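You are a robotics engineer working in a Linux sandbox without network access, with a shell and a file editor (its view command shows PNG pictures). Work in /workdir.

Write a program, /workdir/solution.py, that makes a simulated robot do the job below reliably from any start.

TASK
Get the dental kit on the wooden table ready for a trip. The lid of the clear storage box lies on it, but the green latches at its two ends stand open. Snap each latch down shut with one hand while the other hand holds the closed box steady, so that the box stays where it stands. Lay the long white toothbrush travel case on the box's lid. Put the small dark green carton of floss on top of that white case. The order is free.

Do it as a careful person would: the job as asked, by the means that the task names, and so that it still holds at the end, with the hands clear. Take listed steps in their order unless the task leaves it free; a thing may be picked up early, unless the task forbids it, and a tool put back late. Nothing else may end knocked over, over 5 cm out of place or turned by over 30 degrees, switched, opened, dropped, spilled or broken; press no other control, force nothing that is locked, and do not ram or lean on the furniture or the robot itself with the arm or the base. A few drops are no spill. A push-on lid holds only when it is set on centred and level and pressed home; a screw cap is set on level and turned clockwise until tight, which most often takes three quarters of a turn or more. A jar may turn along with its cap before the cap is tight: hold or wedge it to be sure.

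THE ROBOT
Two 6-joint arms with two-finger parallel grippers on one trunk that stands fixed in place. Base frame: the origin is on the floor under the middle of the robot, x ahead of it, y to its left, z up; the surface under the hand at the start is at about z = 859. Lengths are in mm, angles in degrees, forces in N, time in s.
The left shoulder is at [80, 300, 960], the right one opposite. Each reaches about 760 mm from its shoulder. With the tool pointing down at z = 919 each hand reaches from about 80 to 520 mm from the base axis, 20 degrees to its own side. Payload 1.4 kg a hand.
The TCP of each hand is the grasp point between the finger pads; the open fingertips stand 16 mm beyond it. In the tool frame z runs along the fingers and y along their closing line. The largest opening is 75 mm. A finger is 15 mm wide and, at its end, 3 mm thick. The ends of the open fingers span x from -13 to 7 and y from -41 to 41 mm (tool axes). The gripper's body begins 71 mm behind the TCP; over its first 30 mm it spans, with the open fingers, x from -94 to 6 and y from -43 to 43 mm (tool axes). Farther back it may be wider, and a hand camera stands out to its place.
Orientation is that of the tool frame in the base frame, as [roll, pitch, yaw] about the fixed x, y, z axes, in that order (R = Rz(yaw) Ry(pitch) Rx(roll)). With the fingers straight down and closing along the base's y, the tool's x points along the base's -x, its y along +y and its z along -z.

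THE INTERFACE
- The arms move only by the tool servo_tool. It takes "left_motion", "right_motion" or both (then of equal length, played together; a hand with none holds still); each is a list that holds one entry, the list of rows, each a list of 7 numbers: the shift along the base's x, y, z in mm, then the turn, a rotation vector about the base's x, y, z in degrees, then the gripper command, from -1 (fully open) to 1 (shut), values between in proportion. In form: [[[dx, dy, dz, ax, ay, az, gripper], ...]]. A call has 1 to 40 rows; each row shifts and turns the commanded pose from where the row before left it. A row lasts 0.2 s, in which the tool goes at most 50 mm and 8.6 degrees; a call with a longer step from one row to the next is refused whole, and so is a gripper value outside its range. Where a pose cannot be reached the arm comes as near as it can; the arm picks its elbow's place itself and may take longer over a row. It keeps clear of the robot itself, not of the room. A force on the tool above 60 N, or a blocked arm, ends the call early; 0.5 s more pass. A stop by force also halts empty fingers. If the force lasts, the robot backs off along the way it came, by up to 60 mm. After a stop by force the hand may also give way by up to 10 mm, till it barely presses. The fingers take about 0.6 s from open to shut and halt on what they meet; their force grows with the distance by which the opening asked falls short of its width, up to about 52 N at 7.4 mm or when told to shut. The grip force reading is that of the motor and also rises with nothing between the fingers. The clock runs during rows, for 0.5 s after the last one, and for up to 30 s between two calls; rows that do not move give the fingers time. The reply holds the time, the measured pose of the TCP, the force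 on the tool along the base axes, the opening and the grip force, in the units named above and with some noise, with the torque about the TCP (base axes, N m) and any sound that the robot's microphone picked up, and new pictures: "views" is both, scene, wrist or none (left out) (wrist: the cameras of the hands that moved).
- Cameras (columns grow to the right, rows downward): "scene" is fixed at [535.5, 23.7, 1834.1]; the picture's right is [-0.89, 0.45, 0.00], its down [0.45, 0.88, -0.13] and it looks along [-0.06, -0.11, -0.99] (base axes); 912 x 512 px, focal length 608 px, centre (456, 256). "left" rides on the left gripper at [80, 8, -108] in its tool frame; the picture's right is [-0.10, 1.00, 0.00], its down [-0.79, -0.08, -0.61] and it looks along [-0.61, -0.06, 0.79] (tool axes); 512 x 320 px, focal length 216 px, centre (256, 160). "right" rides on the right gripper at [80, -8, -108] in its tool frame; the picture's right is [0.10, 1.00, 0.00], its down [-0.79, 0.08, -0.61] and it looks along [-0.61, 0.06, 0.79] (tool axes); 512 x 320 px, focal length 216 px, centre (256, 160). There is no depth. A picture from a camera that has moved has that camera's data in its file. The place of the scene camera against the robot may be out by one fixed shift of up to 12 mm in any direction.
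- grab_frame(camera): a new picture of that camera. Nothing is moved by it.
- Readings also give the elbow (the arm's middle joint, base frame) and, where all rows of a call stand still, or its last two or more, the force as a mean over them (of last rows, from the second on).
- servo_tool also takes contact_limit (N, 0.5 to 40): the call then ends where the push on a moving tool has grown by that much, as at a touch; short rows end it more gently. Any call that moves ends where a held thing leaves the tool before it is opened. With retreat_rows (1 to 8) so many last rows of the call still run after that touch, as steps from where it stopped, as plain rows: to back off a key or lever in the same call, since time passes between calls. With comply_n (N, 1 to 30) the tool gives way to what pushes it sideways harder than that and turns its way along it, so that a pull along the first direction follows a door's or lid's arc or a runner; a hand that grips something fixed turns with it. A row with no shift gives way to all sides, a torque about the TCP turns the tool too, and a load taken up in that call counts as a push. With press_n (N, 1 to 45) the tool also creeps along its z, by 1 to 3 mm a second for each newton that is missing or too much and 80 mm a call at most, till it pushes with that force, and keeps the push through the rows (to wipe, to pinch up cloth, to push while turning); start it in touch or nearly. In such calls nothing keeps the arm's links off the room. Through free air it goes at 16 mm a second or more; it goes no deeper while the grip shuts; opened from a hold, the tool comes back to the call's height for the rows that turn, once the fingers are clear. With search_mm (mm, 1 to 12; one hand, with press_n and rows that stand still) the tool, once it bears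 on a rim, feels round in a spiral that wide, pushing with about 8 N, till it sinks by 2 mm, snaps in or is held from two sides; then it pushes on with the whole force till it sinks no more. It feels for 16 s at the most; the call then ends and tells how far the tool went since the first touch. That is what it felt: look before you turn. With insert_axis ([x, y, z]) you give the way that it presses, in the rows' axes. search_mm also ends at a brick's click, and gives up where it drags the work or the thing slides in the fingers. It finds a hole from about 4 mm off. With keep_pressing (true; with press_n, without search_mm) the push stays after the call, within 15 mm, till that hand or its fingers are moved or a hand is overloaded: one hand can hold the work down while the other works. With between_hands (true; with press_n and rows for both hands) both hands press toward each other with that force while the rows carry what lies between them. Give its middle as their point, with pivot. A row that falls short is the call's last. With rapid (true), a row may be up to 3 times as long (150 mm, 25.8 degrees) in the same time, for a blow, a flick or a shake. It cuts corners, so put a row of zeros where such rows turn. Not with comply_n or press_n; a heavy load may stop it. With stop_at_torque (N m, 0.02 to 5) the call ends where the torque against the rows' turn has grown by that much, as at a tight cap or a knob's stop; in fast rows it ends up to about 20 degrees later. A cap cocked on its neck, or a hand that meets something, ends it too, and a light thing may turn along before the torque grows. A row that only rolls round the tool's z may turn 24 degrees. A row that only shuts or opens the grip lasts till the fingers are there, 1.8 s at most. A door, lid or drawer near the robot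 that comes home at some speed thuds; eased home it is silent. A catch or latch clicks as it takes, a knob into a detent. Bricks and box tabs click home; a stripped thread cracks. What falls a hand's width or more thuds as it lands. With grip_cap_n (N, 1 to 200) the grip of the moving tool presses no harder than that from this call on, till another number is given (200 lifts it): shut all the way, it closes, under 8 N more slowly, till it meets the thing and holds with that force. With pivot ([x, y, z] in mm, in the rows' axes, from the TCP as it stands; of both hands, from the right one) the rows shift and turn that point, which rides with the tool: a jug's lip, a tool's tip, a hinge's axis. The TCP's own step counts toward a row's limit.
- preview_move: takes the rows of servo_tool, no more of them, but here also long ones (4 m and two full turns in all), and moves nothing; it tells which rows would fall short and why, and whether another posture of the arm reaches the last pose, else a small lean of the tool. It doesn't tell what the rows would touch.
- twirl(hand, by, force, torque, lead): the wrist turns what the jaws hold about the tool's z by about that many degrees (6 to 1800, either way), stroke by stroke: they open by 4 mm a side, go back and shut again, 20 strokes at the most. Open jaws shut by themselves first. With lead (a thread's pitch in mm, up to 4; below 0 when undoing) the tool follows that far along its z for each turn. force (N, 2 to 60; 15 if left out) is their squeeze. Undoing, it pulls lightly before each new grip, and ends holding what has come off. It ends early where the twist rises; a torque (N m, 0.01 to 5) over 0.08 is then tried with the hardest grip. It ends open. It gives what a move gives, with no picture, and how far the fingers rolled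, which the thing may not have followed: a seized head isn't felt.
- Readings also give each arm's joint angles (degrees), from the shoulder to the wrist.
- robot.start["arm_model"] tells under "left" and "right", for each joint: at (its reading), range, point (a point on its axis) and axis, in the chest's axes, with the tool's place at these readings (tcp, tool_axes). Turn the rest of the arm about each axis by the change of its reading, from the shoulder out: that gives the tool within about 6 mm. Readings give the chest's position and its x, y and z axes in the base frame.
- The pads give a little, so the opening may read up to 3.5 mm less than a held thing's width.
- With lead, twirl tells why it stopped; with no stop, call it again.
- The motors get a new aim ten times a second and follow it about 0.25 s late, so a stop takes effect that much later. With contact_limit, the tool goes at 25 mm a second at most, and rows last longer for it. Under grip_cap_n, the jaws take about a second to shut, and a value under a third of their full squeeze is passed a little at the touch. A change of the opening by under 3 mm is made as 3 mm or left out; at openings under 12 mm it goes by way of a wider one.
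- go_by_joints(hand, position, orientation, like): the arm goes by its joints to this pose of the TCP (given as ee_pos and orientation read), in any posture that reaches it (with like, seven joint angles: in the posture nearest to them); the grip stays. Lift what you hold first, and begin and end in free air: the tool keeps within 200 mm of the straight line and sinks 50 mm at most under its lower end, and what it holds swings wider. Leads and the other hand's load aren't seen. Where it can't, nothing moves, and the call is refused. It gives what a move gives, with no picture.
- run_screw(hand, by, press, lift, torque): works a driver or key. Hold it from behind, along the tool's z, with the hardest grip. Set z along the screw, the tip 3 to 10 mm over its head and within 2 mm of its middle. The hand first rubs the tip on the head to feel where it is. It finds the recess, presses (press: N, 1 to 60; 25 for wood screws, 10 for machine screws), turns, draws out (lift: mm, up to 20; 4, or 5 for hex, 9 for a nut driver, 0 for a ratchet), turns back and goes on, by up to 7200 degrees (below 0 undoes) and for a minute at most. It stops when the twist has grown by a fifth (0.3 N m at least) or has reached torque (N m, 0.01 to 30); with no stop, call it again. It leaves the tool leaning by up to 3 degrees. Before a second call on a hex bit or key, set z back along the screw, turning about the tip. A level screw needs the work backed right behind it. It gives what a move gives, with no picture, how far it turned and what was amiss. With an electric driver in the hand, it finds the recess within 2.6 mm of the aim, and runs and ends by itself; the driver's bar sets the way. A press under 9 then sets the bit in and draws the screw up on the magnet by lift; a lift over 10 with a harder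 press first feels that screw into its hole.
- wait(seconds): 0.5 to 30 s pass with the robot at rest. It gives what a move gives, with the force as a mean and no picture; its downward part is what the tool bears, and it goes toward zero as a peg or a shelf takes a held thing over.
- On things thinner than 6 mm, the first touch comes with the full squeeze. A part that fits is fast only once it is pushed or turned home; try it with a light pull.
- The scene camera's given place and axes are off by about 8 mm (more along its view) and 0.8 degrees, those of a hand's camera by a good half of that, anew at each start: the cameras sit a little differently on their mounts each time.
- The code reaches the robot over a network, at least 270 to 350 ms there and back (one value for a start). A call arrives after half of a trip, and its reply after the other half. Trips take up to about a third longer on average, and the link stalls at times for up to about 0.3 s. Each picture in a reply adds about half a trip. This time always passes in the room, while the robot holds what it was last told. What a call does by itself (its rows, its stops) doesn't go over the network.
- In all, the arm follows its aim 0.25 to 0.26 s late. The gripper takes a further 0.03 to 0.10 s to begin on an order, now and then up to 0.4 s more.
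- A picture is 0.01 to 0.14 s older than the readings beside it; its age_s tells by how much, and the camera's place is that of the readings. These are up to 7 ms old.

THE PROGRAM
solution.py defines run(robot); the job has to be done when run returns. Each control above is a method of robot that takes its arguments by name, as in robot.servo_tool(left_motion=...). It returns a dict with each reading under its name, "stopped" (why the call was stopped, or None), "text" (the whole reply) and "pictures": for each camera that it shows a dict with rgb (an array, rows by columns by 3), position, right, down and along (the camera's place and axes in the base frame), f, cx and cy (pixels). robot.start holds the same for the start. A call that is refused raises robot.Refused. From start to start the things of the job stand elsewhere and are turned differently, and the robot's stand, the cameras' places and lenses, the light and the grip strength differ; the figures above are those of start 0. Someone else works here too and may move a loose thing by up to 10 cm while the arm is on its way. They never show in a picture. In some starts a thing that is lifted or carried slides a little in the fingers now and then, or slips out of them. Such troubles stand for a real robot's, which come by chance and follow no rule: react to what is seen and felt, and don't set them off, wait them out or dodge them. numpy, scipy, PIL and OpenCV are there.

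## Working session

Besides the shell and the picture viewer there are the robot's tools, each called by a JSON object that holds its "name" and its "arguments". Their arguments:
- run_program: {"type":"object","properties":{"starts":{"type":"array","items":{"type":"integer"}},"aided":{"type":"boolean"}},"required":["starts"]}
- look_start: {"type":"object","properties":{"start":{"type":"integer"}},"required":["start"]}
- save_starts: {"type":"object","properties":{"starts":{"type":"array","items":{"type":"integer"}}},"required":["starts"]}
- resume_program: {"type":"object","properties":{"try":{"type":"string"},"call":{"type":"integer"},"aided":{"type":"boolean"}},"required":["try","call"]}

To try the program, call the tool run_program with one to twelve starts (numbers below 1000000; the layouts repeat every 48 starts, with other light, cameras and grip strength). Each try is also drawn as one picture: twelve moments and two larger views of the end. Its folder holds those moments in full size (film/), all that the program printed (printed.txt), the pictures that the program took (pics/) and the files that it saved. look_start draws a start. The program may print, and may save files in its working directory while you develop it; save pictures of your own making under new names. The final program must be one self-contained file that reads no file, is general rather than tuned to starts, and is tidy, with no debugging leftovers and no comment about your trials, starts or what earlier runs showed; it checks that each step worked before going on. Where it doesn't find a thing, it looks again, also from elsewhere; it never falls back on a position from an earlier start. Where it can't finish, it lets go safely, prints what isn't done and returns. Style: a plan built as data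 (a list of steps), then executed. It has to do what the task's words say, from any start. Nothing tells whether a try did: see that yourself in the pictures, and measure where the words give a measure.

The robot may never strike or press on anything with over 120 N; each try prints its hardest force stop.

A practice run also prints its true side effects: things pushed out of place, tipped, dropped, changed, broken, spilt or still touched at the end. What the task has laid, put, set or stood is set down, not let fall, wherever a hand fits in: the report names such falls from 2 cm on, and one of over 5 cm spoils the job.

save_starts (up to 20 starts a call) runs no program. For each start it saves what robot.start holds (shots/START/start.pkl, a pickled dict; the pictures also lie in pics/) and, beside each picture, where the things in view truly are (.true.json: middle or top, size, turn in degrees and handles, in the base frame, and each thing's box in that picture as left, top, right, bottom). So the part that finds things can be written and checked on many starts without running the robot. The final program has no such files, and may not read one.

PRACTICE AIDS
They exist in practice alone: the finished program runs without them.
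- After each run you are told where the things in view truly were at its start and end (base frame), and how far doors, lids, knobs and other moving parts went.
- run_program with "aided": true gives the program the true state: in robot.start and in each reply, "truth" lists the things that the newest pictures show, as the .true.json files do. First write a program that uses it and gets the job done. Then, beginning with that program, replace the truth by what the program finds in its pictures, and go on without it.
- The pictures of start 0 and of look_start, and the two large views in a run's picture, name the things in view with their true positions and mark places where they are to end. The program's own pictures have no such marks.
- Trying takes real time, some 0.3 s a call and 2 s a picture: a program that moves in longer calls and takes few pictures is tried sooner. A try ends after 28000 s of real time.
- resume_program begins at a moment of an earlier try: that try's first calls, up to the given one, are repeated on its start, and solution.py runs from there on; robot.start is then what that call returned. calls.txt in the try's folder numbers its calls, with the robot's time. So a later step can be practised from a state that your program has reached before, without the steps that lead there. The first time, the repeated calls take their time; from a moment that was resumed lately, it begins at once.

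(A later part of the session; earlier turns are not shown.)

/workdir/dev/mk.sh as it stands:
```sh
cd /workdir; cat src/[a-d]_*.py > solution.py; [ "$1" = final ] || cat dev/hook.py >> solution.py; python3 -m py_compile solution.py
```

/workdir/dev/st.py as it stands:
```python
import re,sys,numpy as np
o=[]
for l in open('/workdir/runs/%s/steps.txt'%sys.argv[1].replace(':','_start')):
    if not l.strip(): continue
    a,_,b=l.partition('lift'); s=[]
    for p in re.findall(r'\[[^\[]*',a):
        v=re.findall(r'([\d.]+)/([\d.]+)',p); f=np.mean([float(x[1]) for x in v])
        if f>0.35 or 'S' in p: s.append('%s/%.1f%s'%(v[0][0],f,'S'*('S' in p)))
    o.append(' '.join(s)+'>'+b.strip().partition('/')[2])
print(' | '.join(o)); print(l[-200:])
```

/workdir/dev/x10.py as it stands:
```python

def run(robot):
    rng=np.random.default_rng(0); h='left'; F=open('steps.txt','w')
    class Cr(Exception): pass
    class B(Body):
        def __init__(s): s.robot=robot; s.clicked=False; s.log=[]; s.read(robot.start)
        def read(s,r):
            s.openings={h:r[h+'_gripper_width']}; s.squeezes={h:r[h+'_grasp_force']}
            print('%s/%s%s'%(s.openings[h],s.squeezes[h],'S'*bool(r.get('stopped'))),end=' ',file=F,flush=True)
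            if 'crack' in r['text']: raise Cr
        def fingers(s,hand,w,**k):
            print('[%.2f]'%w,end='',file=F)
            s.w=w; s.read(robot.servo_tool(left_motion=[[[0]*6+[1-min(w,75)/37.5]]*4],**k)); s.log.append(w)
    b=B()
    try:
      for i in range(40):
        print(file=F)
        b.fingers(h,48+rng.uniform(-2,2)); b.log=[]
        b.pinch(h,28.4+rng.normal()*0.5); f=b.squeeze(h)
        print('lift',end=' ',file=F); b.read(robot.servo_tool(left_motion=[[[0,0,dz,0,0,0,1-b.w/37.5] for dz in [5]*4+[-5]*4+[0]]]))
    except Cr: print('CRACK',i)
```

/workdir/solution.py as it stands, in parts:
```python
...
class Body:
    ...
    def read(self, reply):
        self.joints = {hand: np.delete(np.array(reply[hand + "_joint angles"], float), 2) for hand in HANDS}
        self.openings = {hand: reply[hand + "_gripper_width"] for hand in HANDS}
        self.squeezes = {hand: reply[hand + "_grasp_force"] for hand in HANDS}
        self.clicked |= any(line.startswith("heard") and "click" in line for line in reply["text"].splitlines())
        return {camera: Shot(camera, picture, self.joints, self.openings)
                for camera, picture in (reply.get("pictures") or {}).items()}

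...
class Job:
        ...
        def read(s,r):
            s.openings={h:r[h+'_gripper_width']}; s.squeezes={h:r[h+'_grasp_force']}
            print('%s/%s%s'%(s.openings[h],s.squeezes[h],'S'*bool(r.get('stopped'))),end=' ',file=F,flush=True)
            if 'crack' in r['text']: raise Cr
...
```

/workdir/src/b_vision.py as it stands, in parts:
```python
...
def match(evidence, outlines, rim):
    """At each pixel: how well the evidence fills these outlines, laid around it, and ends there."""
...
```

```bash
cd /workdir/runs && head -3 095_start1027/steps.txt | cut -c1-420; python3 - <<'E'
import re,collections
C=collections.Counter(); last=None
for l in open('095_start1027/steps.txt'):
    for p in re.findall(r'\[[^\[]*',l):
        a=float(re.match(r'\[([\d.]+)',p)[1]); v=re.findall(r'([\d.]+)/([\d.]+)',p); w=float(v[0][0])
        if last and round(a-last,1) in(-2.4,-4,6) and float(v[0][1])<0.3: C[round(a-last,1),round(w-last,1)]+=1
        last=float(v[-1][0])
print(sorted(C.items()))
E
head -1 064_start160/calls.txt; grep -c . 064_start160/calls.txt 068_start146/calls.txt 060_start146/calls.txt 045_start120/calls.txt 042_start80/calls.txt; ls -d *_start146 *_start160 *_start126; sed -n '88,96p' 064_start160/calls.txt
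```

```text
28.5/1.9 
[48.55]48.6/0.1 [36.83]36.5/0.1 [32.50]32.7/0.0 [30.30]29.6/0.1 [35.60]35.3/0.0 [31.30]31.5/0.2 [29.10]28.9/1.4 28.9/1.3 28.9/1.0 28.9/1.3 28.5/0.7 [34.50]34.6/0.1 [30.60]30.8/0.1 [28.40]28.1/3.2 lift 28.1/3.6 
[46.16]46.4/0.0 [36.95]37.2/0.0 [33.20]33.4/0.1 [31.00]30.4/0.0 [36.40]36.5/0.0 [32.50]32.3/0.1 [29.90]29.3/0.3 29.3/0.1 [35.30]35.3/0.0 [31.30]31.2/0.0 [28.80]28.5/1.7 28.5/1.1 28.5/1.7 28.5/1.0 28.5/1.1 [34.50]34.6/0.1 [30.60]30.8/0.1 [28.40]28.1/3.2 lift 28.1/3.9 
[((-4.0, -4.2), 49), ((-4.0, -4.1), 22), ((-4.0, -3.8), 66), ((-2.4, -3.1), 24), ((-2.4, -3.0), 41), ((-2.4, -2.7), 1), ((-2.4, -2.6), 7), ((6.0, 5.7), 16), ((6.0, 6.0), 15), ((6.0, 6.1), 65)]
1 2.8 s servo_tool
064_start160/calls.txt:123
068_start146/calls.txt:541
060_start146/calls.txt:163
045_start120/calls.txt:115
042_start80/calls.txt:123
056_start126
058_start126
059_start126
059_start146
060_start146
061_start146
063_start146
063_start160
064_start160
065_start160
066_start160
067_start160
068_start146
069_start160
071_start146
084_start146
88 231.4 s servo_tool
89 232.4 s servo_tool
90 235.1 s servo_tool
91 236.2 s servo_tool
92 238.4 s servo_tool
93 239.7 s servo_tool
94 240.7 s servo_tool
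95 242.7 s servo_tool
96 244.6 s servo_tool
```

```bash
cd /workdir; sed -i 's/b.pinch(h,28.4+/b.pinch(h,43+/' dev/x10.py; cat src/[a-d]_*.py dev/x10.py > solution.py
```

```text
(no output)
```

{"name": "resume_program", "arguments": {"try": "063_start160", "call": 94}}

```text
start 160: the program ran to its end; ended at 1584 s after 824 calls; force stops 0; side effects: green pack is still touched; picture: runs/096_start160/film.png
truly, at the start (base frame, mm): clear storage box middle [561.0, 7.0, 891.0], turned 156.0 degrees; clear box front latch middle [622.0, 135.0, 938.0], turned to 90.0 degrees (shut 0.0, open 90.0); clear box back latch middle [508.0, -124.0, 938.0], turned to 90.0 degrees (shut 0.0, open 90.0); toothbrush travel case middle [457.0, -206.0, 873.0], turned 98.0 degrees; clear box lid middle [561.0, 7.0, 932.0], turned 156.0 degrees; mint floss pack middle [571.0, 303.0, 866.0], turned -117.0 degrees; throat lozenges pack middle [598.0, 215.0, 878.0], turned 178.0 degrees; guest towel middle [623.0, -453.0, 857.0], its own corners [[371.0, -288.0, 857.0], [356.0, -579.0, 860.0], [857.0, -609.0, 857.0], [873.0, -317.0, 858.0]], 100% lying open; whitening strips box middle [575.0, 77.0, 875.0], turned 156.0 degrees; floss picks box middle [544.0, -29.0, 875.0], turned 156.0 degrees; toothbrush middle [583.0, -16.0, 899.0], turned 156.0 degrees; battery tester button middle [765.0, -170.0, 876.0], slid to -0.0 (shut 0.0, open 2.0); cotton scarf middle [655.0, 596.0, 857.0], its own corners [[409.0, 858.0, 857.0], [400.0, 361.0, 859.0], [899.0, 339.0, 857.0], [908.0, 835.0, 857.0]], 100% lying open; rechargeable battery middle [766.0, 150.0, 867.0], turned -96.0 degrees; battery tester middle [782.0, -158.0, 867.0], turned -100.0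 degrees; rechargeable battery middle [765.0, 119.0, 867.0], turned -92.0 degrees
truly, at the end (base frame, mm): clear storage box middle [560.0, 7.0, 891.0], turned 157.0 degrees; clear box front latch middle [617.0, 128.0, 920.0], turned to -0.0 degrees (shut 0.0, open 90.0); clear box back latch middle [512.0, -117.0, 920.0], turned to -0.0 degrees (shut 0.0, open 90.0); toothbrush travel case middle [556.0, 7.0, 954.0], turned 147.0 degrees; clear box lid middle [560.0, 7.0, 932.0], turned 157.0 degrees; mint floss pack middle [581.0, 297.0, 866.0], turned -118.0 degrees; throat lozenges pack middle [598.0, 215.0, 878.0], turned 178.0 degrees; whitening strips box middle [573.0, 78.0, 875.0], turned 157.0 degrees; rechargeable battery middle [766.0, 150.0, 867.0], turned -96.0 degrees; rechargeable battery middle [765.0, 119.0, 867.0], turned -92.0 degrees; rechargeable battery middle [764.0, 88.0, 867.0], turned -88.0 degrees; cotton scarf middle [655.0, 596.0, 857.0], its own corners [[409.0, 858.0, 857.0], [400.0, 361.0, 859.0], [899.0, 339.0, 857.0], [908.0, 835.0, 857.0]], 100% lying open; battery dish middle [764.0, 72.0, 865.0], turned -92.0 degrees; rechargeable battery middle [763.0, 57.0, 867.0], turned -96.0 degrees; washcloth middle [882.0, 267.0, 859.0], its own corners [[784.0, 391.0, 860.0], [759.0, 178.0, 859.0], [974.0, 146.0, 859.0], [1002.0, 362.0, 859.0]], 100% lying open; toothbrush middle [582.0, -16.0, 899.0], turned 157.0 degrees
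truly, parts that move: clear box front latch turns from 0 (shut) to 90 (open) degrees: 90 at the start, -0 to 90 on the way, -0 at the end; clear box back latch turns from 0 (shut) to 90 (open) degrees: 90 at the start, -0 to 90 on the way, -0 at the end; battery tester button slides from 0 (shut) to 2 (open) mm: -0 at the start, -0 to -0 on the way, -0 at the end
```

```bash
cd /workdir/dev && python3 st.py 096:160
```

```text
> | 42.3/1.8>2.0 | 42.6/0.7 42.1/3.1>2.8 | 42.3/1.7>1.1 | 42.6/0.8 42.1/3.0>3.3 | 42.3/1.8>1.9 | 42.3/1.2 42.1/3.1>3.2 | 42.3/1.8>1.5 | 42.6/1.3 42.1/3.7>2.9 | 42.3/1.7>1.6 | 42.6/1.0 42.1/3.0>3.5 | 42.3/1.8>2.0 | 42.6/1.0 42.1/3.5>2.5 | 42.3/2.0>1.5 | 42.6/0.8 42.1/3.0>3.3 | 42.3/1.8>1.7 | 42.6/0.9 42.1/3.0>3.0 | 42.3/1.7>1.5 | 42.3/1.0 42.1/3.0>2.0 | 42.3/1.8>1.6 | 42.3/0.9 42.1/3.0>3.2 | 42.3/1.7>1.8 | 42.3/1.2 42.1/3.0>3.3 | 42.3/1.6>2.1 | 42.6/1.1 41.9/3.2>2.9 | 42.3/1.9>2.2 | 42.3/1.3 42.1/3.1>2.6 | 42.3/1.4 41.9/3.2>3.7 | 42.1/2.2>2.5 | 42.3/1.3 42.1/3.6>3.3 | 42.3/1.8>1.7 | 42.3/0.9 41.9/2.9>3.5 | 42.3/1.8>1.7 | 42.6/1.3 42.1/3.4>3.6 | 42.3/1.7>2.0 | 42.6/1.4 42.1/3.6>3.3 | 42.3/1.6>1.6 | 42.6/1.1 41.9/3.0>3.3 | 42.3/1.8>1.8 | 42.3/0.9 41.9/3.0>3.1 | 42.1/1.8>1.7
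0 [44.50]43.9/0.0 [49.90]49.9/0.0 [45.90]46.0/0.1 [43.60]43.0/0.0 [49.00]49.0/0.1 [45.00]44.9/0.0 [42.50]42.1/1.4 42.1/1.6 42.1/2.2 42.1/1.8 42.1/2.0 42.1/2.3 42.1/1.9 42.1/1.8 42.1/1.6 lift 42.1/1.7 
```

```bash
cd /workdir; sh dev/mk.sh; rm -rf dev/src_096; cp -r src dev/src_096
```

```text
(no output)
```

{"name": "run_program", "arguments": {"starts": [1027,1038,1039,1040,1041,1042,1043,1044,1045,1046,1047,1048], "aided": true}}

```text
start 1027: the program ran to its end; ended at 341 s after 132 calls; force stops 0; side effects: none; picture: runs/097_start1027/film.png
truly, at the start (base frame, mm): clear storage box middle [574.0, 49.0, 896.0], turned -174.0 degrees; clear box front latch middle [564.0, 190.0, 943.0], turned to 90.0 degrees (shut 0.0, open 90.0); clear box back latch middle [594.0, -92.0, 943.0], turned to 90.0 degrees (shut 0.0, open 90.0); toothbrush travel case middle [640.0, -201.0, 877.0], turned -78.0 degrees; clear box lid middle [574.0, 49.0, 937.0], turned -174.0 degrees; mint floss pack middle [486.0, 248.0, 871.0], turned 122.0 degrees; whitening strips box middle [552.0, 117.0, 880.0], turned -174.0 degrees; guest towel middle [649.0, -486.0, 861.0], its own corners [[396.0, -322.0, 862.0], [382.0, -613.0, 864.0], [884.0, -640.0, 862.0], [897.0, -349.0, 862.0]], 100% lying open; throat lozenges pack middle [704.0, 252.0, 883.0], turned 178.0 degrees; toothbrush middle [605.0, 40.0, 903.0], turned -174.0 degrees; floss picks box middle [578.0, 9.0, 880.0], turned -174.0 degrees; cotton scarf middle [676.0, 563.0, 861.0], its own corners [[428.0, 824.0, 862.0], [422.0, 327.0, 863.0], [921.0, 307.0, 862.0], [927.0, 804.0, 862.0]], 100% lying open; battery tester button middle [789.0, -202.0, 881.0], slid to -0.0 (shut 0.0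, open 2.0); battery tester middle [806.0, -190.0, 872.0], turned -100.0 degrees; rechargeable battery middle [789.0, 118.0, 872.0], turned -96.0 degrees; rechargeable battery middle [788.0, 87.0, 872.0], turned -92.0 degrees
truly, at the end (base frame, mm): clear storage box middle [573.0, 49.0, 896.0], turned -174.0 degrees; clear box front latch middle [564.0, 182.0, 924.0], turned to -0.0 degrees (shut 0.0, open 90.0); clear box back latch middle [592.0, -83.0, 924.0], turned to -0.0 degrees (shut 0.0, open 90.0); toothbrush travel case middle [565.0, 49.0, 958.0], turned -25.0 degrees; clear box lid middle [573.0, 49.0, 937.0], turned -174.0 degrees; mint floss pack middle [565.0, 43.0, 985.0], turned 114.0 degrees; whitening strips box middle [551.0, 117.0, 880.0], turned -174.0 degrees; guest towel middle [649.0, -486.0, 861.0], its own corners [[396.0, -322.0, 862.0], [382.0, -613.0, 864.0], [884.0, -640.0, 862.0], [897.0, -349.0, 862.0]], 100% lying open
truly, parts that move: clear box front latch turns from 0 (shut) to 90 (open) degrees: 90 at the start, -0 to 90 on the way, -0 at the end; clear box back latch turns from 0 (shut) to 90 (open) degrees: 90 at the start, -0 to 90 on the way, -0 at the end; battery tester button slides from 0 (shut) to 2 (open) mm: -0 at the start, -0 to -0 on the way, -0 at the end

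start 1038: the program ran to its end; ended at 397 s after 158 calls; force stops 0; side effects: none; picture: runs/097_start1038/film.png
truly, at the start (base frame, mm): clear storage box middle [490.0, 71.0, 900.0], turned -129.0 degrees; clear box front latch middle [382.0, 163.0, 947.0], turned to 90.0 degrees (shut 0.0, open 90.0); clear box back latch middle [603.0, -13.0, 947.0], turned to 90.0 degrees (shut 0.0, open 90.0); toothbrush travel case middle [601.0, -187.0, 881.0], turned -117.0 degrees; clear box lid middle [490.0, 71.0, 940.0], turned -129.0 degrees; mint floss pack middle [507.0, 263.0, 874.0], turned 146.0 degrees; whitening strips box middle [426.0, 103.0, 884.0], turned -129.0 degrees; toothbrush middle [518.0, 87.0, 907.0], turned -129.0 degrees; guest towel middle [618.0, -470.0, 865.0], its own corners [[367.0, -303.0, 865.0], [350.0, -594.0, 868.0], [851.0, -628.0, 865.0], [868.0, -337.0, 866.0]], 100% lying open; floss picks box middle [521.0, 46.0, 884.0], turned -129.0 degrees; throat lozenges pack middle [698.0, 266.0, 886.0], turned 178.0 degrees; battery tester button middle [762.0, -189.0, 885.0], slid to -0.0 (shut 0.0, open 2.0); cotton scarf middle [659.0, 578.0, 865.0], its own corners [[415.0, 842.0, 865.0], [402.0, 346.0, 867.0], [901.0, 319.0, 865.0], [914.0, 815.0, 866.0]], 100% lying open; battery tester middle [779.0, -177.0, 876.0], turned -100.0 degrees; rechargeable battery middle [766.0, 131.0, 875.0], turned -96.0 degrees; rechargeable battery middle [765.0, 100.0, 875.0], turned -92.0 degrees
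truly, at the end (base frame, mm): clear storage box middle [491.0, 71.0, 900.0], turned -128.0 degrees; clear box front latch middle [389.0, 158.0, 928.0], turned to -0.0 degrees (shut 0.0, open 90.0); clear box back latch middle [598.0, -7.0, 928.0], turned to -0.0 degrees (shut 0.0, open 90.0); toothbrush travel case middle [484.0, 72.0, 963.0], turned -99.0 degrees; clear box lid middle [491.0, 71.0, 940.0], turned -128.0 degrees; mint floss pack middle [486.0, 70.0, 989.0], turned 166.0 degrees; whitening strips box middle [426.0, 103.0, 884.0], turned -128.0 degrees; guest towel middle [618.0, -470.0, 865.0], its own corners [[367.0, -303.0, 865.0], [350.0, -594.0, 868.0], [851.0, -628.0, 865.0], [868.0, -337.0, 866.0]], 100% lying open; toothbrush middle [519.0, 87.0, 907.0], turned -128.0 degrees
truly, parts that move: clear box front latch turns from 0 (shut) to 90 (open) degrees: 90 at the start, 0 to 90 on the way, -0 at the end; clear box back latch turns from 0 (shut) to 90 (open) degrees: 90 at the start, -0 to 90 on the way, -0 at the end; battery tester button slides from 0 (shut) to 2 (open) mm: -0 at the start, -0 to -0 on the way, -0 at the end

start 1039: the program ran to its end; ended at 299 s after 115 calls; force stops 0; side effects: none; picture: runs/097_start1039/film.png
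truly, at the start (base frame, mm): clear storage box middle [496.0, 56.0, 900.0], turned -150.0 degrees; clear box front latch middle [428.0, 180.0, 947.0], turned to 90.0 degrees (shut 0.0, open 90.0); clear box back latch middle [572.0, -64.0, 947.0], turned to 90.0 degrees (shut 0.0, open 90.0); toothbrush travel case middle [466.0, -208.0, 882.0], turned -104.0 degrees; clear box lid middle [496.0, 56.0, 941.0], turned -150.0 degrees; mint floss pack middle [426.0, 284.0, 874.0], turned 91.0 degrees; throat lozenges pack middle [480.0, 281.0, 884.0], turned -176.0 degrees; whitening strips box middle [447.0, 109.0, 884.0], turned -150.0 degrees; guest towel middle [636.0, -448.0, 865.0], its own corners [[369.0, -310.0, 866.0], [384.0, -601.0, 868.0], [885.0, -580.0, 866.0], [871.0, -288.0, 866.0]], 100% lying open; toothbrush middle [528.0, 61.0, 907.0], turned -150.0 degrees; floss picks box middle [516.0, 21.0, 884.0], turned -150.0 degrees; battery tester button middle [749.0, -153.0, 885.0], slid to -0.0 (shut 0.0, open 2.0); cotton scarf middle [561.0, 598.0, 865.0], its own corners [[290.0, 834.0, 866.0], [332.0, 339.0, 867.0], [830.0, 367.0, 866.0], [789.0, 862.0, 866.0]], 100% lying open; battery tester middle [765.0, -139.0, 876.0], turned -94.0 degrees
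truly, at the end (base frame, mm): clear storage box middle [496.0, 55.0, 900.0], turned -149.0 degrees; clear box front latch middle [433.0, 172.0, 928.0], turned to -0.0 degrees (shut 0.0, open 90.0); clear box back latch middle [568.0, -57.0, 928.0], turned to -0.0 degrees (shut 0.0, open 90.0); toothbrush travel case middle [493.0, 53.0, 963.0], turned 0.0 degrees; clear box lid middle [496.0, 55.0, 941.0], turned -149.0 degrees; mint floss pack middle [494.0, 57.0, 989.0], turned 86.0 degrees; throat lozenges pack middle [480.0, 281.0, 884.0], turned -176.0 degrees; whitening strips box middle [448.0, 108.0, 884.0], turned -149.0 degrees; cotton scarf middle [561.0, 598.0, 865.0], its own corners [[290.0, 834.0, 866.0], [332.0, 339.0, 867.0], [830.0, 367.0, 866.0], [789.0, 862.0, 866.0]], 100% lying open; guest towel middle [636.0, -448.0, 865.0], its own corners [[369.0, -310.0, 866.0], [384.0, -601.0, 868.0], [885.0, -580.0, 866.0], [871.0, -288.0, 866.0]], 100% lying open
truly, parts that move: clear box front latch turns from 0 (shut) to 90 (open) degrees: 90 at the start, -0 to 90 on the way, -0 at the end; clear box back latch turns from 0 (shut) to 90 (open) degrees: 90 at the start, -0 to 90 on the way, -0 at the end; battery tester button slides from 0 (shut) to 2 (open) mm: -0 at the start, -0 to -0 on the way, -0 at the end

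start 1040: the program ran to its end; ended at 290 s after 121 calls; force stops 0; side effects: none; picture: runs/097_start1040/film.png
truly, at the start (base frame, mm): clear storage box middle [553.0, 77.0, 900.0], turned 164.0 degrees; clear box front latch middle [597.0, 212.0, 947.0], turned to 90.0 degrees (shut 0.0, open 90.0); clear box back latch middle [518.0, -60.0, 947.0], turned to 90.0 degrees (shut 0.0, open 90.0); toothbrush travel case middle [573.0, -218.0, 881.0], turned -132.0 degrees; clear box lid middle [553.0, 77.0, 941.0], turned 164.0 degrees; mint floss pack middle [508.0, 306.0, 875.0], turned -16.0 degrees; whitening strips box middle [558.0, 148.0, 884.0], turned 164.0 degrees; guest towel middle [608.0, -476.0, 866.0], its own corners [[362.0, -302.0, 866.0], [337.0, -592.0, 868.0], [836.0, -641.0, 866.0], [862.0, -350.0, 867.0]], 100% lying open; floss picks box middle [542.0, 39.0, 884.0], turned 164.0 degrees; throat lozenges pack middle [700.0, 258.0, 887.0], turned 176.0 degrees; toothbrush middle [579.0, 57.0, 908.0], turned 164.0 degrees; cotton scarf middle [679.0, 571.0, 865.0], its own corners [[443.0, 842.0, 866.0], [415.0, 346.0, 867.0], [913.0, 305.0, 866.0], [941.0, 801.0, 866.0]], 100% lying open; battery tester middle [778.0, -188.0, 876.0], turned -102.0 degrees; rechargeable battery middle [774.0, 121.0, 876.0], turned -98.0 degrees; rechargeable battery middle [772.0, 90.0, 876.0], turned -94.0 degrees; rechargeable battery middle [769.0, 59.0, 876.0], turned -90.0 degrees
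truly, at the end (base frame, mm): clear storage box middle [552.0, 76.0, 900.0], turned 164.0 degrees; clear box front latch middle [593.0, 203.0, 928.0], turned to -0.0 degrees (shut 0.0, open 90.0); clear box back latch middle [521.0, -53.0, 928.0], turned to -0.0 degrees (shut 0.0, open 90.0); toothbrush travel case middle [558.0, 66.0, 962.0], turned -26.0 degrees; clear box lid middle [552.0, 76.0, 941.0], turned 164.0 degrees; mint floss pack middle [556.0, 62.0, 988.0], turned -69.0 degrees; guest towel middle [608.0, -476.0, 866.0], its own corners [[362.0, -302.0, 866.0], [337.0, -592.0, 868.0], [836.0, -641.0, 866.0], [862.0, -350.0, 867.0]], 100% lying open; whitening strips box middle [557.0, 148.0, 884.0], turned 164.0 degrees
truly, parts that move: clear box front latch turns from 0 (shut) to 90 (open) degrees: 90 at the start, -0 to 90 on the way, -0 at the end; clear box back latch turns from 0 (shut) to 90 (open) degrees: 90 at the start, -0 to 90 on the way, -0 at the end; battery tester button slides from 0 (shut) to 2 (open) mm: -0 at the start, -0 to -0 on the way, -0 at the end

start 1041: the program ran to its end; ended at 311 s after 126 calls; force stops 0; side effects: none; picture: runs/097_start1041/film.png
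truly, at the start (base frame, mm): clear storage box middle [527.0, 61.0, 886.0], turned 125.0 degrees; clear box front latch middle [646.0, 138.0, 933.0], turned to 90.0 degrees (shut 0.0, open 90.0); clear box back latch middle [415.0, -25.0, 933.0], turned to 90.0 degrees (shut 0.0, open 90.0); toothbrush travel case middle [636.0, -190.0, 867.0], turned 57.0 degrees; clear box lid middle [527.0, 61.0, 927.0], turned 125.0 degrees; mint floss pack middle [424.0, 244.0, 861.0], turned -111.0 degrees; throat lozenges pack middle [596.0, 250.0, 870.0], turned 178.0 degrees; whitening strips box middle [576.0, 113.0, 870.0], turned 125.0 degrees; floss picks box middle [495.0, 38.0, 870.0], turned 125.0 degrees; toothbrush middle [535.0, 29.0, 894.0], turned 125.0 degrees; guest towel middle [650.0, -491.0, 852.0], its own corners [[397.0, -326.0, 852.0], [383.0, -617.0, 854.0], [884.0, -647.0, 852.0], [899.0, -355.0, 853.0]], 100% lying open; cotton scarf middle [680.0, 558.0, 852.0], its own corners [[434.0, 819.0, 852.0], [426.0, 323.0, 853.0], [925.0, 301.0, 852.0], [933.0, 797.0, 852.0]], 100% lying open; battery tester button middle [791.0, -208.0, 871.0], slid to -0.0 (shut 0.0, open 2.0); battery tester middle [808.0, -196.0, 862.0], turned -100.0 degrees; rechargeable battery middle [792.0, 112.0, 862.0], turned -96.0 degrees; rechargeable battery middle [791.0, 81.0, 862.0], turned -92.0 degrees
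truly, at the end (base frame, mm): clear storage box middle [527.0, 61.0, 886.0], turned 125.0 degrees; clear box front latch middle [639.0, 134.0, 914.0], turned to -0.0 degrees (shut 0.0, open 90.0); clear box back latch middle [421.0, -19.0, 914.0], turned to -0.0 degrees (shut 0.0, open 90.0); toothbrush travel case middle [522.0, 54.0, 949.0], turned 126.0 degrees; clear box lid middle [527.0, 61.0, 927.0], turned 125.0 degrees; mint floss pack middle [521.0, 53.0, 975.0], turned -149.0 degrees; throat lozenges pack middle [596.0, 250.0, 870.0], turned 178.0 degrees; guest towel middle [650.0, -491.0, 852.0], its own corners [[397.0, -326.0, 852.0], [383.0, -617.0, 854.0], [884.0, -647.0, 852.0], [899.0, -355.0, 853.0]], 100% lying open
truly, parts that move: clear box front latch turns from 0 (shut) to 90 (open) degrees: 90 at the start, -0 to 90 on the way, -0 at the end; clear box back latch turns from 0 (shut) to 90 (open) degrees: 90 at the start, -0 to 90 on the way, -0 at the end; battery tester button slides from 0 (shut) to 2 (open) mm: -0 at the start, -0 to -0 on the way, -0 at the end

start 1042: the program ran to its end; ended at 333 s after 127 calls; force stops 0; side effects: none; picture: runs/097_start1042/film.png
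truly, at the start (base frame, mm): clear storage box middle [554.0, 22.0, 892.0], turned -176.0 degrees; clear box front latch middle [547.0, 164.0, 939.0], turned to 90.0 degrees (shut 0.0, open 90.0); clear box back latch middle [570.0, -119.0, 939.0], turned to 90.0 degrees (shut 0.0, open 90.0); toothbrush travel case middle [576.0, -184.0, 873.0], turned -74.0 degrees; clear box lid middle [554.0, 22.0, 932.0], turned -176.0 degrees; mint floss pack middle [461.0, 262.0, 866.0], turned 70.0 degrees; throat lozenges pack middle [643.0, 281.0, 877.0], turned -173.0 degrees; whitening strips box middle [533.0, 91.0, 876.0], turned -176.0 degrees; floss picks box middle [557.0, -18.0, 876.0], turned -176.0 degrees; toothbrush middle [584.0, 13.0, 899.0], turned -176.0 degrees; guest towel middle [771.0, -389.0, 857.0], its own corners [[497.0, -265.0, 857.0], [526.0, -555.0, 860.0], [1026.0, -508.0, 857.0], [997.0, -218.0, 858.0]], 100% lying open; rechargeable battery middle [821.0, 228.0, 867.0], turned -87.0 degrees; cotton scarf middle [643.0, 652.0, 857.0], its own corners [[360.0, 873.0, 857.0], [427.0, 381.0, 859.0], [923.0, 435.0, 857.0], [856.0, 927.0, 858.0]], 100% lying open; rechargeable battery middle [825.0, 197.0, 867.0], turned -83.0 degrees
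truly, at the end (base frame, mm): clear storage box middle [554.0, 23.0, 892.0], turned -175.0 degrees; clear box front latch middle [549.0, 156.0, 920.0], turned to -0.0 degrees (shut 0.0, open 90.0); clear box back latch middle [570.0, -109.0, 920.0], turned to -0.0 degrees (shut 0.0, open 90.0); toothbrush travel case middle [550.0, 27.0, 955.0], turned -24.0 degrees; clear box lid middle [554.0, 23.0, 932.0], turned -175.0 degrees; mint floss pack middle [550.0, 24.0, 981.0], turned -69.0 degrees; throat lozenges pack middle [643.0, 281.0, 877.0], turned -173.0 degrees; whitening strips box middle [534.0, 91.0, 876.0], turned -175.0 degrees
truly, parts that move: clear box front latch turns from 0 (shut) to 90 (open) degrees: 90 at the start, -0 to 90 on the way, -0 at the end; clear box back latch turns from 0 (shut) to 90 (open) degrees: 90 at the start, -0 to 90 on the way, -0 at the end; battery tester button slides from 0 (shut) to 2 (open) mm: -0 at the start, -0 to -0 on the way, -0 at the end

start 1043: the program ran to its end; ended at 352 s after 139 calls; force stops 0; side effects: none; picture: runs/097_start1043/film.png
truly, at the start (base frame, mm): clear storage box middle [483.0, 90.0, 890.0], turned -99.0 degrees; clear box front latch middle [344.0, 118.0, 937.0], turned to 90.0 degrees (shut 0.0, open 90.0); clear box back latch middle [623.0, 72.0, 937.0], turned to 90.0 degrees (shut 0.0, open 90.0); toothbrush travel case middle [497.0, -179.0, 871.0], turned -157.0 degrees; clear box lid middle [483.0, 90.0, 931.0], turned -99.0 degrees; mint floss pack middle [384.0, 228.0, 865.0], turned 87.0 degrees; throat lozenges pack middle [476.0, 276.0, 875.0], turned -178.0 degrees; toothbrush middle [499.0, 118.0, 898.0], turned -99.0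 degrees; whitening strips box middle [411.0, 87.0, 874.0], turned -99.0 degrees; floss picks box middle [522.0, 83.0, 874.0], turned -99.0 degrees; guest towel middle [596.0, -459.0, 856.0], its own corners [[334.0, -311.0, 856.0], [338.0, -603.0, 859.0], [840.0, -600.0, 856.0], [836.0, -308.0, 857.0]], 100% lying open; cotton scarf middle [559.0, 589.0, 856.0], its own corners [[296.0, 834.0, 856.0], [320.0, 338.0, 858.0], [820.0, 349.0, 856.0], [796.0, 845.0, 856.0]], 100% lying open; rechargeable battery middle [700.0, 151.0, 866.0], turned -92.0 degrees; battery tester button middle [719.0, -168.0, 875.0], slid to -0.0 (shut 0.0, open 2.0); rechargeable battery middle [701.0, 120.0, 866.0], turned -88.0 degrees; battery tester middle [736.0, -155.0, 866.0], turned -96.0 degrees
truly, at the end (base frame, mm): clear storage box middle [482.0, 90.0, 890.0], turned -100.0 degrees; clear box front latch middle [351.0, 117.0, 919.0], turned to -0.0 degrees (shut 0.0, open 90.0); clear box back latch middle [614.0, 72.0, 919.0], turned to -0.0 degrees (shut 0.0, open 90.0); toothbrush travel case middle [483.0, 92.0, 953.0], turned -89.0 degrees; clear box lid middle [482.0, 90.0, 931.0], turned -100.0 degrees; mint floss pack middle [482.0, 92.0, 978.0], turned -180.0 degrees; throat lozenges pack middle [476.0, 276.0, 875.0], turned -178.0 degrees; whitening strips box middle [410.0, 87.0, 874.0], turned -100.0 degrees; guest towel middle [596.0, -459.0, 856.0], its own corners [[334.0, -311.0, 856.0], [338.0, -603.0, 859.0], [840.0, -600.0, 856.0], [836.0, -308.0, 857.0]], 100% lying open; cotton scarf middle [559.0, 589.0, 856.0], its own corners [[296.0, 834.0, 856.0], [320.0, 338.0, 858.0], [820.0, 349.0, 856.0], [796.0, 845.0, 856.0]], 100% lying open; toothbrush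 middle [498.0, 118.0, 898.0], turned -100.0 degrees; floss picks box middle [521.0, 84.0, 874.0], turned -100.0 degrees
truly, parts that move: clear box front latch turns from 0 (shut) to 90 (open) degrees: 90 at the start, -0 to 90 on the way, -0 at the end; clear box back latch turns from 0 (shut) to 90 (open) degrees: 90 at the start, -0 to 90 on the way, -0 at the end; battery tester button slides from 0 (shut) to 2 (open) mm: -0 at the start, -0 to -0 on the way, -0 at the end

start 1044: the program ran to its end; ended at 325 s after 129 calls; force stops 0; side effects: none; picture: runs/097_start1044/film.png
truly, at the start (base frame, mm): clear storage box middle [546.0, 10.0, 888.0], turned 105.0 degrees; clear box front latch middle [684.0, 42.0, 935.0], turned to 90.0 degrees (shut 0.0, open 90.0); clear box back latch middle [410.0, -31.0, 935.0], turned to 90.0 degrees (shut 0.0, open 90.0); toothbrush travel case middle [509.0, -247.0, 869.0], turned -101.0 degrees; clear box lid middle [546.0, 10.0, 928.0], turned 105.0 degrees; mint floss pack middle [556.0, 228.0, 863.0], turned 130.0 degrees; guest towel middle [627.0, -483.0, 853.0], its own corners [[374.0, -320.0, 853.0], [361.0, -611.0, 856.0], [863.0, -637.0, 853.0], [875.0, -345.0, 854.0]], 100% lying open; toothbrush middle [542.0, -22.0, 895.0], turned 105.0 degrees; throat lozenges pack middle [706.0, 255.0, 872.0], turned 179.0 degrees; floss picks box middle [507.0, 0.0, 872.0], turned 105.0 degrees; whitening strips box middle [610.0, 43.0, 872.0], turned 105.0 degrees; cotton scarf middle [651.0, 567.0, 853.0], its own corners [[402.0, 826.0, 853.0], [398.0, 330.0, 855.0], [897.0, 311.0, 853.0], [902.0, 808.0, 854.0]], 100% lying open; battery tester button middle [767.0, -199.0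, 873.0], slid to -0.0 (shut 0.0, open 2.0); battery tester middle [784.0, -187.0, 864.0], turned -99.0 degrees; rechargeable battery middle [766.0, 121.0, 863.0], turned -95.0 degrees; rechargeable battery middle [765.0, 90.0, 863.0], turned -91.0 degrees
truly, at the end (base frame, mm): clear storage box middle [546.0, 11.0, 888.0], turned 105.0 degrees; clear box front latch middle [676.0, 40.0, 916.0], turned to -0.0 degrees (shut 0.0, open 90.0); clear box back latch middle [419.0, -28.0, 916.0], turned to -0.0 degrees (shut 0.0, open 90.0); toothbrush travel case middle [543.0, 8.0, 950.0], turned -72.0 degrees; clear box lid middle [546.0, 11.0, 928.0], turned 105.0 degrees; mint floss pack middle [544.0, 6.0, 977.0], turned 178.0 degrees; guest towel middle [627.0, -483.0, 853.0], its own corners [[374.0, -320.0, 853.0], [361.0, -611.0, 856.0], [863.0, -637.0, 853.0], [875.0, -345.0, 854.0]], 100% lying open
truly, parts that move: clear box front latch turns from 0 (shut) to 90 (open) degrees: 90 at the start, -0 to 90 on the way, -0 at the end; clear box back latch turns from 0 (shut) to 90 (open) degrees: 90 at the start, -0 to 90 on the way, -0 at the end; battery tester button slides from 0 (shut) to 2 (open) mm: -0 at the start, -0 to -0 on the way, -0 at the end

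start 1045: the program ran to its end; ended at 318 s after 121 calls; force stops 0; side effects: none; picture: runs/097_start1045/film.png
truly, at the start (base frame, mm): clear storage box middle [545.0, -79.0, 887.0], turned -108.0 degrees; clear box front latch middle [411.0, -31.0, 934.0], turned to 90.0 degrees (shut 0.0, open 90.0); clear box back latch middle [681.0, -118.0, 934.0], turned to 90.0 degrees (shut 0.0, open 90.0); toothbrush travel case middle [460.0, -286.0, 868.0], turned -121.0 degrees; clear box lid middle [545.0, -79.0, 928.0], turned -108.0 degrees; mint floss pack middle [522.0, 134.0, 862.0], turned -155.0 degrees; throat lozenges pack middle [591.0, 155.0, 873.0], turned 178.0 degrees; whitening strips box middle [473.0, -72.0, 871.0], turned -108.0 degrees; cotton scarf middle [647.0, 499.0, 853.0], its own corners [[402.0, 762.0, 853.0], [392.0, 265.0, 855.0], [891.0, 241.0, 853.0], [901.0, 738.0, 853.0]], 100% lying open; floss picks box middle [583.0, -91.0, 871.0], turned -108.0 degrees; toothbrush middle [565.0, -54.0, 895.0], turned -108.0 degrees; guest towel middle [612.0, -549.0, 853.0], its own corners [[361.0, -384.0, 853.0], [345.0, -675.0, 856.0], [846.0, -706.0, 853.0], [862.0, -415.0, 854.0]], 100% lying open; rechargeable battery middle [757.0, 53.0, 863.0], turned -96.0 degrees
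truly, at the end (base frame, mm): clear storage box middle [545.0, -79.0, 887.0], turned -108.0 degrees; clear box front latch middle [420.0, -33.0, 916.0], turned to -0.0 degrees (shut 0.0, open 90.0); clear box back latch middle [673.0, -115.0, 916.0], turned to -0.0 degrees (shut 0.0, open 90.0); toothbrush travel case middle [540.0, -57.0, 950.0], turned -103.0 degrees; clear box lid middle [545.0, -79.0, 928.0], turned -108.0 degrees; mint floss pack middle [536.0, -57.0, 976.0], turned 154.0 degrees; guest towel middle [612.0, -549.0, 853.0], its own corners [[361.0, -384.0, 853.0], [345.0, -675.0, 856.0], [846.0, -706.0, 853.0], [862.0, -415.0, 854.0]], 100% lying open; whitening strips box middle [474.0, -71.0, 871.0], turned -108.0 degrees; cotton scarf middle [647.0, 499.0, 853.0], its own corners [[402.0, 762.0, 853.0], [392.0, 265.0, 855.0], [891.0, 241.0, 853.0], [901.0, 738.0, 853.0]], 100% lying open; throat lozenges pack middle [591.0, 155.0, 873.0], turned 178.0 degrees
truly, parts that move: clear box front latch turns from 0 (shut) to 90 (open) degrees: 90 at the start, -0 to 90 on the way, -0 at the end; clear box back latch turns from 0 (shut) to 90 (open) degrees: 90 at the start, -0 to 90 on the way, -0 at the end; battery tester button slides from 0 (shut) to 2 (open) mm: -0 at the start, -0 to -0 on the way, -0 at the end

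start 1046: the program ran to its end; ended at 313 s after 119 calls; force stops 0; side effects: none; picture: runs/097_start1046/film.png
truly, at the start (base frame, mm): clear storage box middle [530.0, 157.0, 902.0], turned 115.0 degrees; clear box front latch middle [660.0, 213.0, 949.0], turned to 90.0 degrees (shut 0.0, open 90.0); clear box back latch middle [404.0, 92.0, 949.0], turned to 90.0 degrees (shut 0.0, open 90.0); toothbrush travel case middle [518.0, -107.0, 884.0], turned -114.0 degrees; clear box lid middle [530.0, 157.0, 943.0], turned 115.0 degrees; mint floss pack middle [484.0, 320.0, 876.0], turned 50.0 degrees; floss picks box middle [494.0, 140.0, 886.0], turned 115.0 degrees; whitening strips box middle [587.0, 201.0, 886.0], turned 115.0 degrees; toothbrush middle [532.0, 125.0, 910.0], turned 115.0 degrees; throat lozenges pack middle [631.0, 357.0, 887.0], turned -175.0 degrees; rechargeable battery middle [756.0, 235.0, 878.0], turned -89.0 degrees; rechargeable battery middle [758.0, 204.0, 878.0], turned -85.0 degrees; guest towel middle [683.0, -380.0, 868.0], its own corners [[413.0, -245.0, 868.0], [432.0, -536.0, 870.0], [933.0, -508.0, 868.0], [915.0, -216.0, 869.0]], 100% lying open; rechargeable battery middle [761.0, 173.0, 878.0], turned -81.0 degrees; battery dish middle [762.0, 158.0, 876.0], turned -85.0 degrees; rechargeable battery middle [763.0, 143.0, 878.0], turned -89.0 degrees
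truly, at the end (base frame, mm): clear storage box middle [530.0, 155.0, 902.0], turned 115.0 degrees; clear box front latch middle [652.0, 208.0, 930.0], turned to -0.0 degrees (shut 0.0, open 90.0); clear box back latch middle [412.0, 94.0, 930.0], turned to -0.0 degrees (shut 0.0, open 90.0); toothbrush travel case middle [521.0, 143.0, 965.0], turned -54.0 degrees; clear box lid middle [530.0, 155.0, 943.0], turned 115.0 degrees; mint floss pack middle [515.0, 137.0, 991.0], turned 1.0 degrees; floss picks box middle [494.0, 138.0, 886.0], turned 115.0 degrees; throat lozenges pack middle [631.0, 357.0, 887.0], turned -175.0 degrees; whitening strips box middle [586.0, 199.0, 886.0], turned 115.0 degrees; guest towel middle [683.0, -380.0, 868.0], its own corners [[413.0, -245.0, 868.0], [432.0, -536.0, 870.0], [933.0, -508.0, 868.0], [915.0, -216.0, 869.0]], 100% lying open
truly, parts that move: clear box front latch turns from 0 (shut) to 90 (open) degrees: 90 at the start, -0 to 90 on the way, -0 at the end; clear box back latch turns from 0 (shut) to 90 (open) degrees: 90 at the start, -0 to 90 on the way, -0 at the end; battery tester button slides from 0 (shut) to 2 (open) mm: -0 at the start, -0 to -0 on the way, -0 at the end

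start 1047: the program ran to its end; ended at 301 s after 117 calls; force stops 0; side effects: none; picture: runs/097_start1047/film.png
truly, at the start (base frame, mm): clear storage box middle [581.0, 3.0, 886.0], turned -173.0 degrees; clear box front latch middle [569.0, 144.0, 934.0], turned to 90.0 degrees (shut 0.0, open 90.0); clear box back latch middle [604.0, -137.0, 934.0], turned to 90.0 degrees (shut 0.0, open 90.0); toothbrush travel case middle [723.0, -242.0, 868.0], turned 88.0 degrees; clear box lid middle [581.0, 3.0, 927.0], turned -173.0 degrees; mint floss pack middle [531.0, 220.0, 861.0], turned -41.0 degrees; whitening strips box middle [558.0, 71.0, 870.0], turned -173.0 degrees; throat lozenges pack middle [677.0, 209.0, 873.0], turned -178.0 degrees; floss picks box middle [586.0, -37.0, 870.0], turned -173.0 degrees; toothbrush middle [612.0, -5.0, 894.0], turned -173.0 degrees; cotton scarf middle [742.0, 522.0, 852.0], its own corners [[480.0, 768.0, 852.0], [502.0, 271.0, 854.0], [1002.0, 280.0, 852.0], [980.0, 776.0, 852.0]], 100% lying open; guest towel middle [775.0, -527.0, 852.0], its own corners [[513.0, -378.0, 852.0], [516.0, -670.0, 855.0], [1018.0, -668.0, 852.0], [1016.0, -377.0, 853.0]], 100% lying open
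truly, at the end (base frame, mm): clear storage box middle [581.0, 3.0, 886.0], turned -173.0 degrees; clear box front latch middle [570.0, 136.0, 915.0], turned to -0.0 degrees (shut 0.0, open 90.0); clear box back latch middle [602.0, -128.0, 915.0], turned to -0.0 degrees (shut 0.0, open 90.0); toothbrush travel case middle [570.0, 9.0, 949.0], turned 163.0 degrees; clear box lid middle [581.0, 3.0, 927.0], turned -173.0 degrees; mint floss pack middle [569.0, 7.0, 976.0], turned -52.0 degrees
truly, parts that move: clear box front latch turns from 0 (shut) to 90 (open) degrees: 90 at the start, -0 to 90 on the way, -0 at the end; clear box back latch turns from 0 (shut) to 90 (open) degrees: 90 at the start, -0 to 90 on the way, -0 at the end; battery tester button slides from 0 (shut) to 2 (open) mm: -0 at the start, -0 to -0 on the way, -0 at the end

start 1048: the program ran to its end; ended at 323 s after 129 calls; force stops 0; side effects: none; picture: runs/097_start1048/film.png
truly, at the start (base frame, mm): clear storage box middle [482.0, -54.0, 888.0], turned 107.0 degrees; clear box front latch middle [619.0, -18.0, 935.0], turned to 90.0 degrees (shut 0.0, open 90.0); clear box back latch middle [348.0, -100.0, 935.0], turned to 90.0 degrees (shut 0.0, open 90.0); toothbrush travel case middle [511.0, -293.0, 869.0], turned 98.0 degrees; clear box lid middle [482.0, -54.0, 929.0], turned 107.0 degrees; mint floss pack middle [418.0, 138.0, 863.0], turned 79.0 degrees; throat lozenges pack middle [561.0, 146.0, 874.0], turned 174.0 degrees; toothbrush middle [479.0, -87.0, 896.0], turned 107.0 degrees; floss picks box middle [443.0, -66.0, 872.0], turned 107.0 degrees; guest towel middle [536.0, -532.0, 854.0], its own corners [[297.0,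 -350.0, 854.0], [261.0, -639.0, 857.0], [759.0, -705.0, 854.0], [795.0, -415.0, 855.0]], 100% lying open; battery tester button middle [698.0, -261.0, 873.0], slid to -0.0 (shut 0.0, open 2.0); whitening strips box middle [544.0, -20.0, 872.0], turned 107.0 degrees; battery tester middle [716.0, -250.0, 864.0], turned -104.0 degrees; cotton scarf middle [644.0, 511.0, 854.0], its own corners [[417.0, 790.0, 854.0], [373.0, 296.0, 856.0], [869.0, 237.0, 854.0], [913.0, 732.0, 854.0]], 100% lying open; rechargeable battery middle [707.0, -96.0, 864.0], turned -92.0 degrees; rechargeable battery middle [710.0, -65.0, 864.0], turned -96.0 degrees
truly, at the end (base frame, mm): clear storage box middle [480.0, -54.0, 888.0], turned 107.0 degrees; clear box front latch middle [609.0, -20.0, 917.0], turned to -0.0 degrees (shut 0.0, open 90.0); clear box back latch middle [354.0, -97.0, 917.0], turned to -0.0 degrees (shut 0.0, open 90.0); toothbrush travel case middle [476.0, -59.0, 950.0], turned 110.0 degrees; clear box lid middle [480.0, -54.0, 929.0], turned 107.0 degrees; mint floss pack middle [476.0, -60.0, 976.0], turned -162.0 degrees; guest towel middle [536.0, -532.0, 854.0], its own corners [[297.0, -350.0, 854.0], [261.0, -639.0, 857.0], [759.0, -705.0, 854.0], [795.0, -415.0, 855.0]], 100% lying open; toothbrush middle [478.0, -86.0, 896.0], turned 107.0 degrees; floss picks box middle [442.0, -66.0, 872.0], turned 107.0 degrees; throat lozenges pack middle [561.0, 146.0, 874.0], turned 174.0 degrees; cotton scarf middle [644.0, 511.0, 854.0], its own corners [[417.0, 790.0, 854.0], [373.0, 296.0, 856.0], [869.0, 237.0, 854.0], [913.0, 732.0, 854.0]], 100% lying open
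truly, parts that move: clear box front latch turns from 0 (shut) to 90 (open) degrees: 90 at the start, -0 to 90 on the way, -0 at the end; clear box back latch turns from 0 (shut) to 90 (open) degrees: 90 at the start, -0 to 90 on the way, -0 at the end; battery tester button slides from 0 (shut) to 2 (open) mm: -0 at the start, -0 to -0 on the way, -0 at the end
```

```bash
cd /workdir && cat dev/mk.sh && sh dev/mk.sh final && wc -l solution.py && grep -n -i -E "truth|hook|dbg|log\.txt|open\(|pickle|start [0-9]|trial" solution.py; awk 'length>124' solution.py | wc -l; python3 -m pyflakes solution.py 2>&1 | head; python3 -c "import ast;ast.parse(open('solution.py').read());print('ok')"; diff -r src dev/src_096 && echo same
```

```text
cd /workdir; cat src/[a-d]_*.py > solution.py; [ "$1" = final ] || cat dev/hook.py >> solution.py; python3 -m py_compile solution.py
1604 solution.py
0
python3.13: No module named pyflakes
ok
same
```

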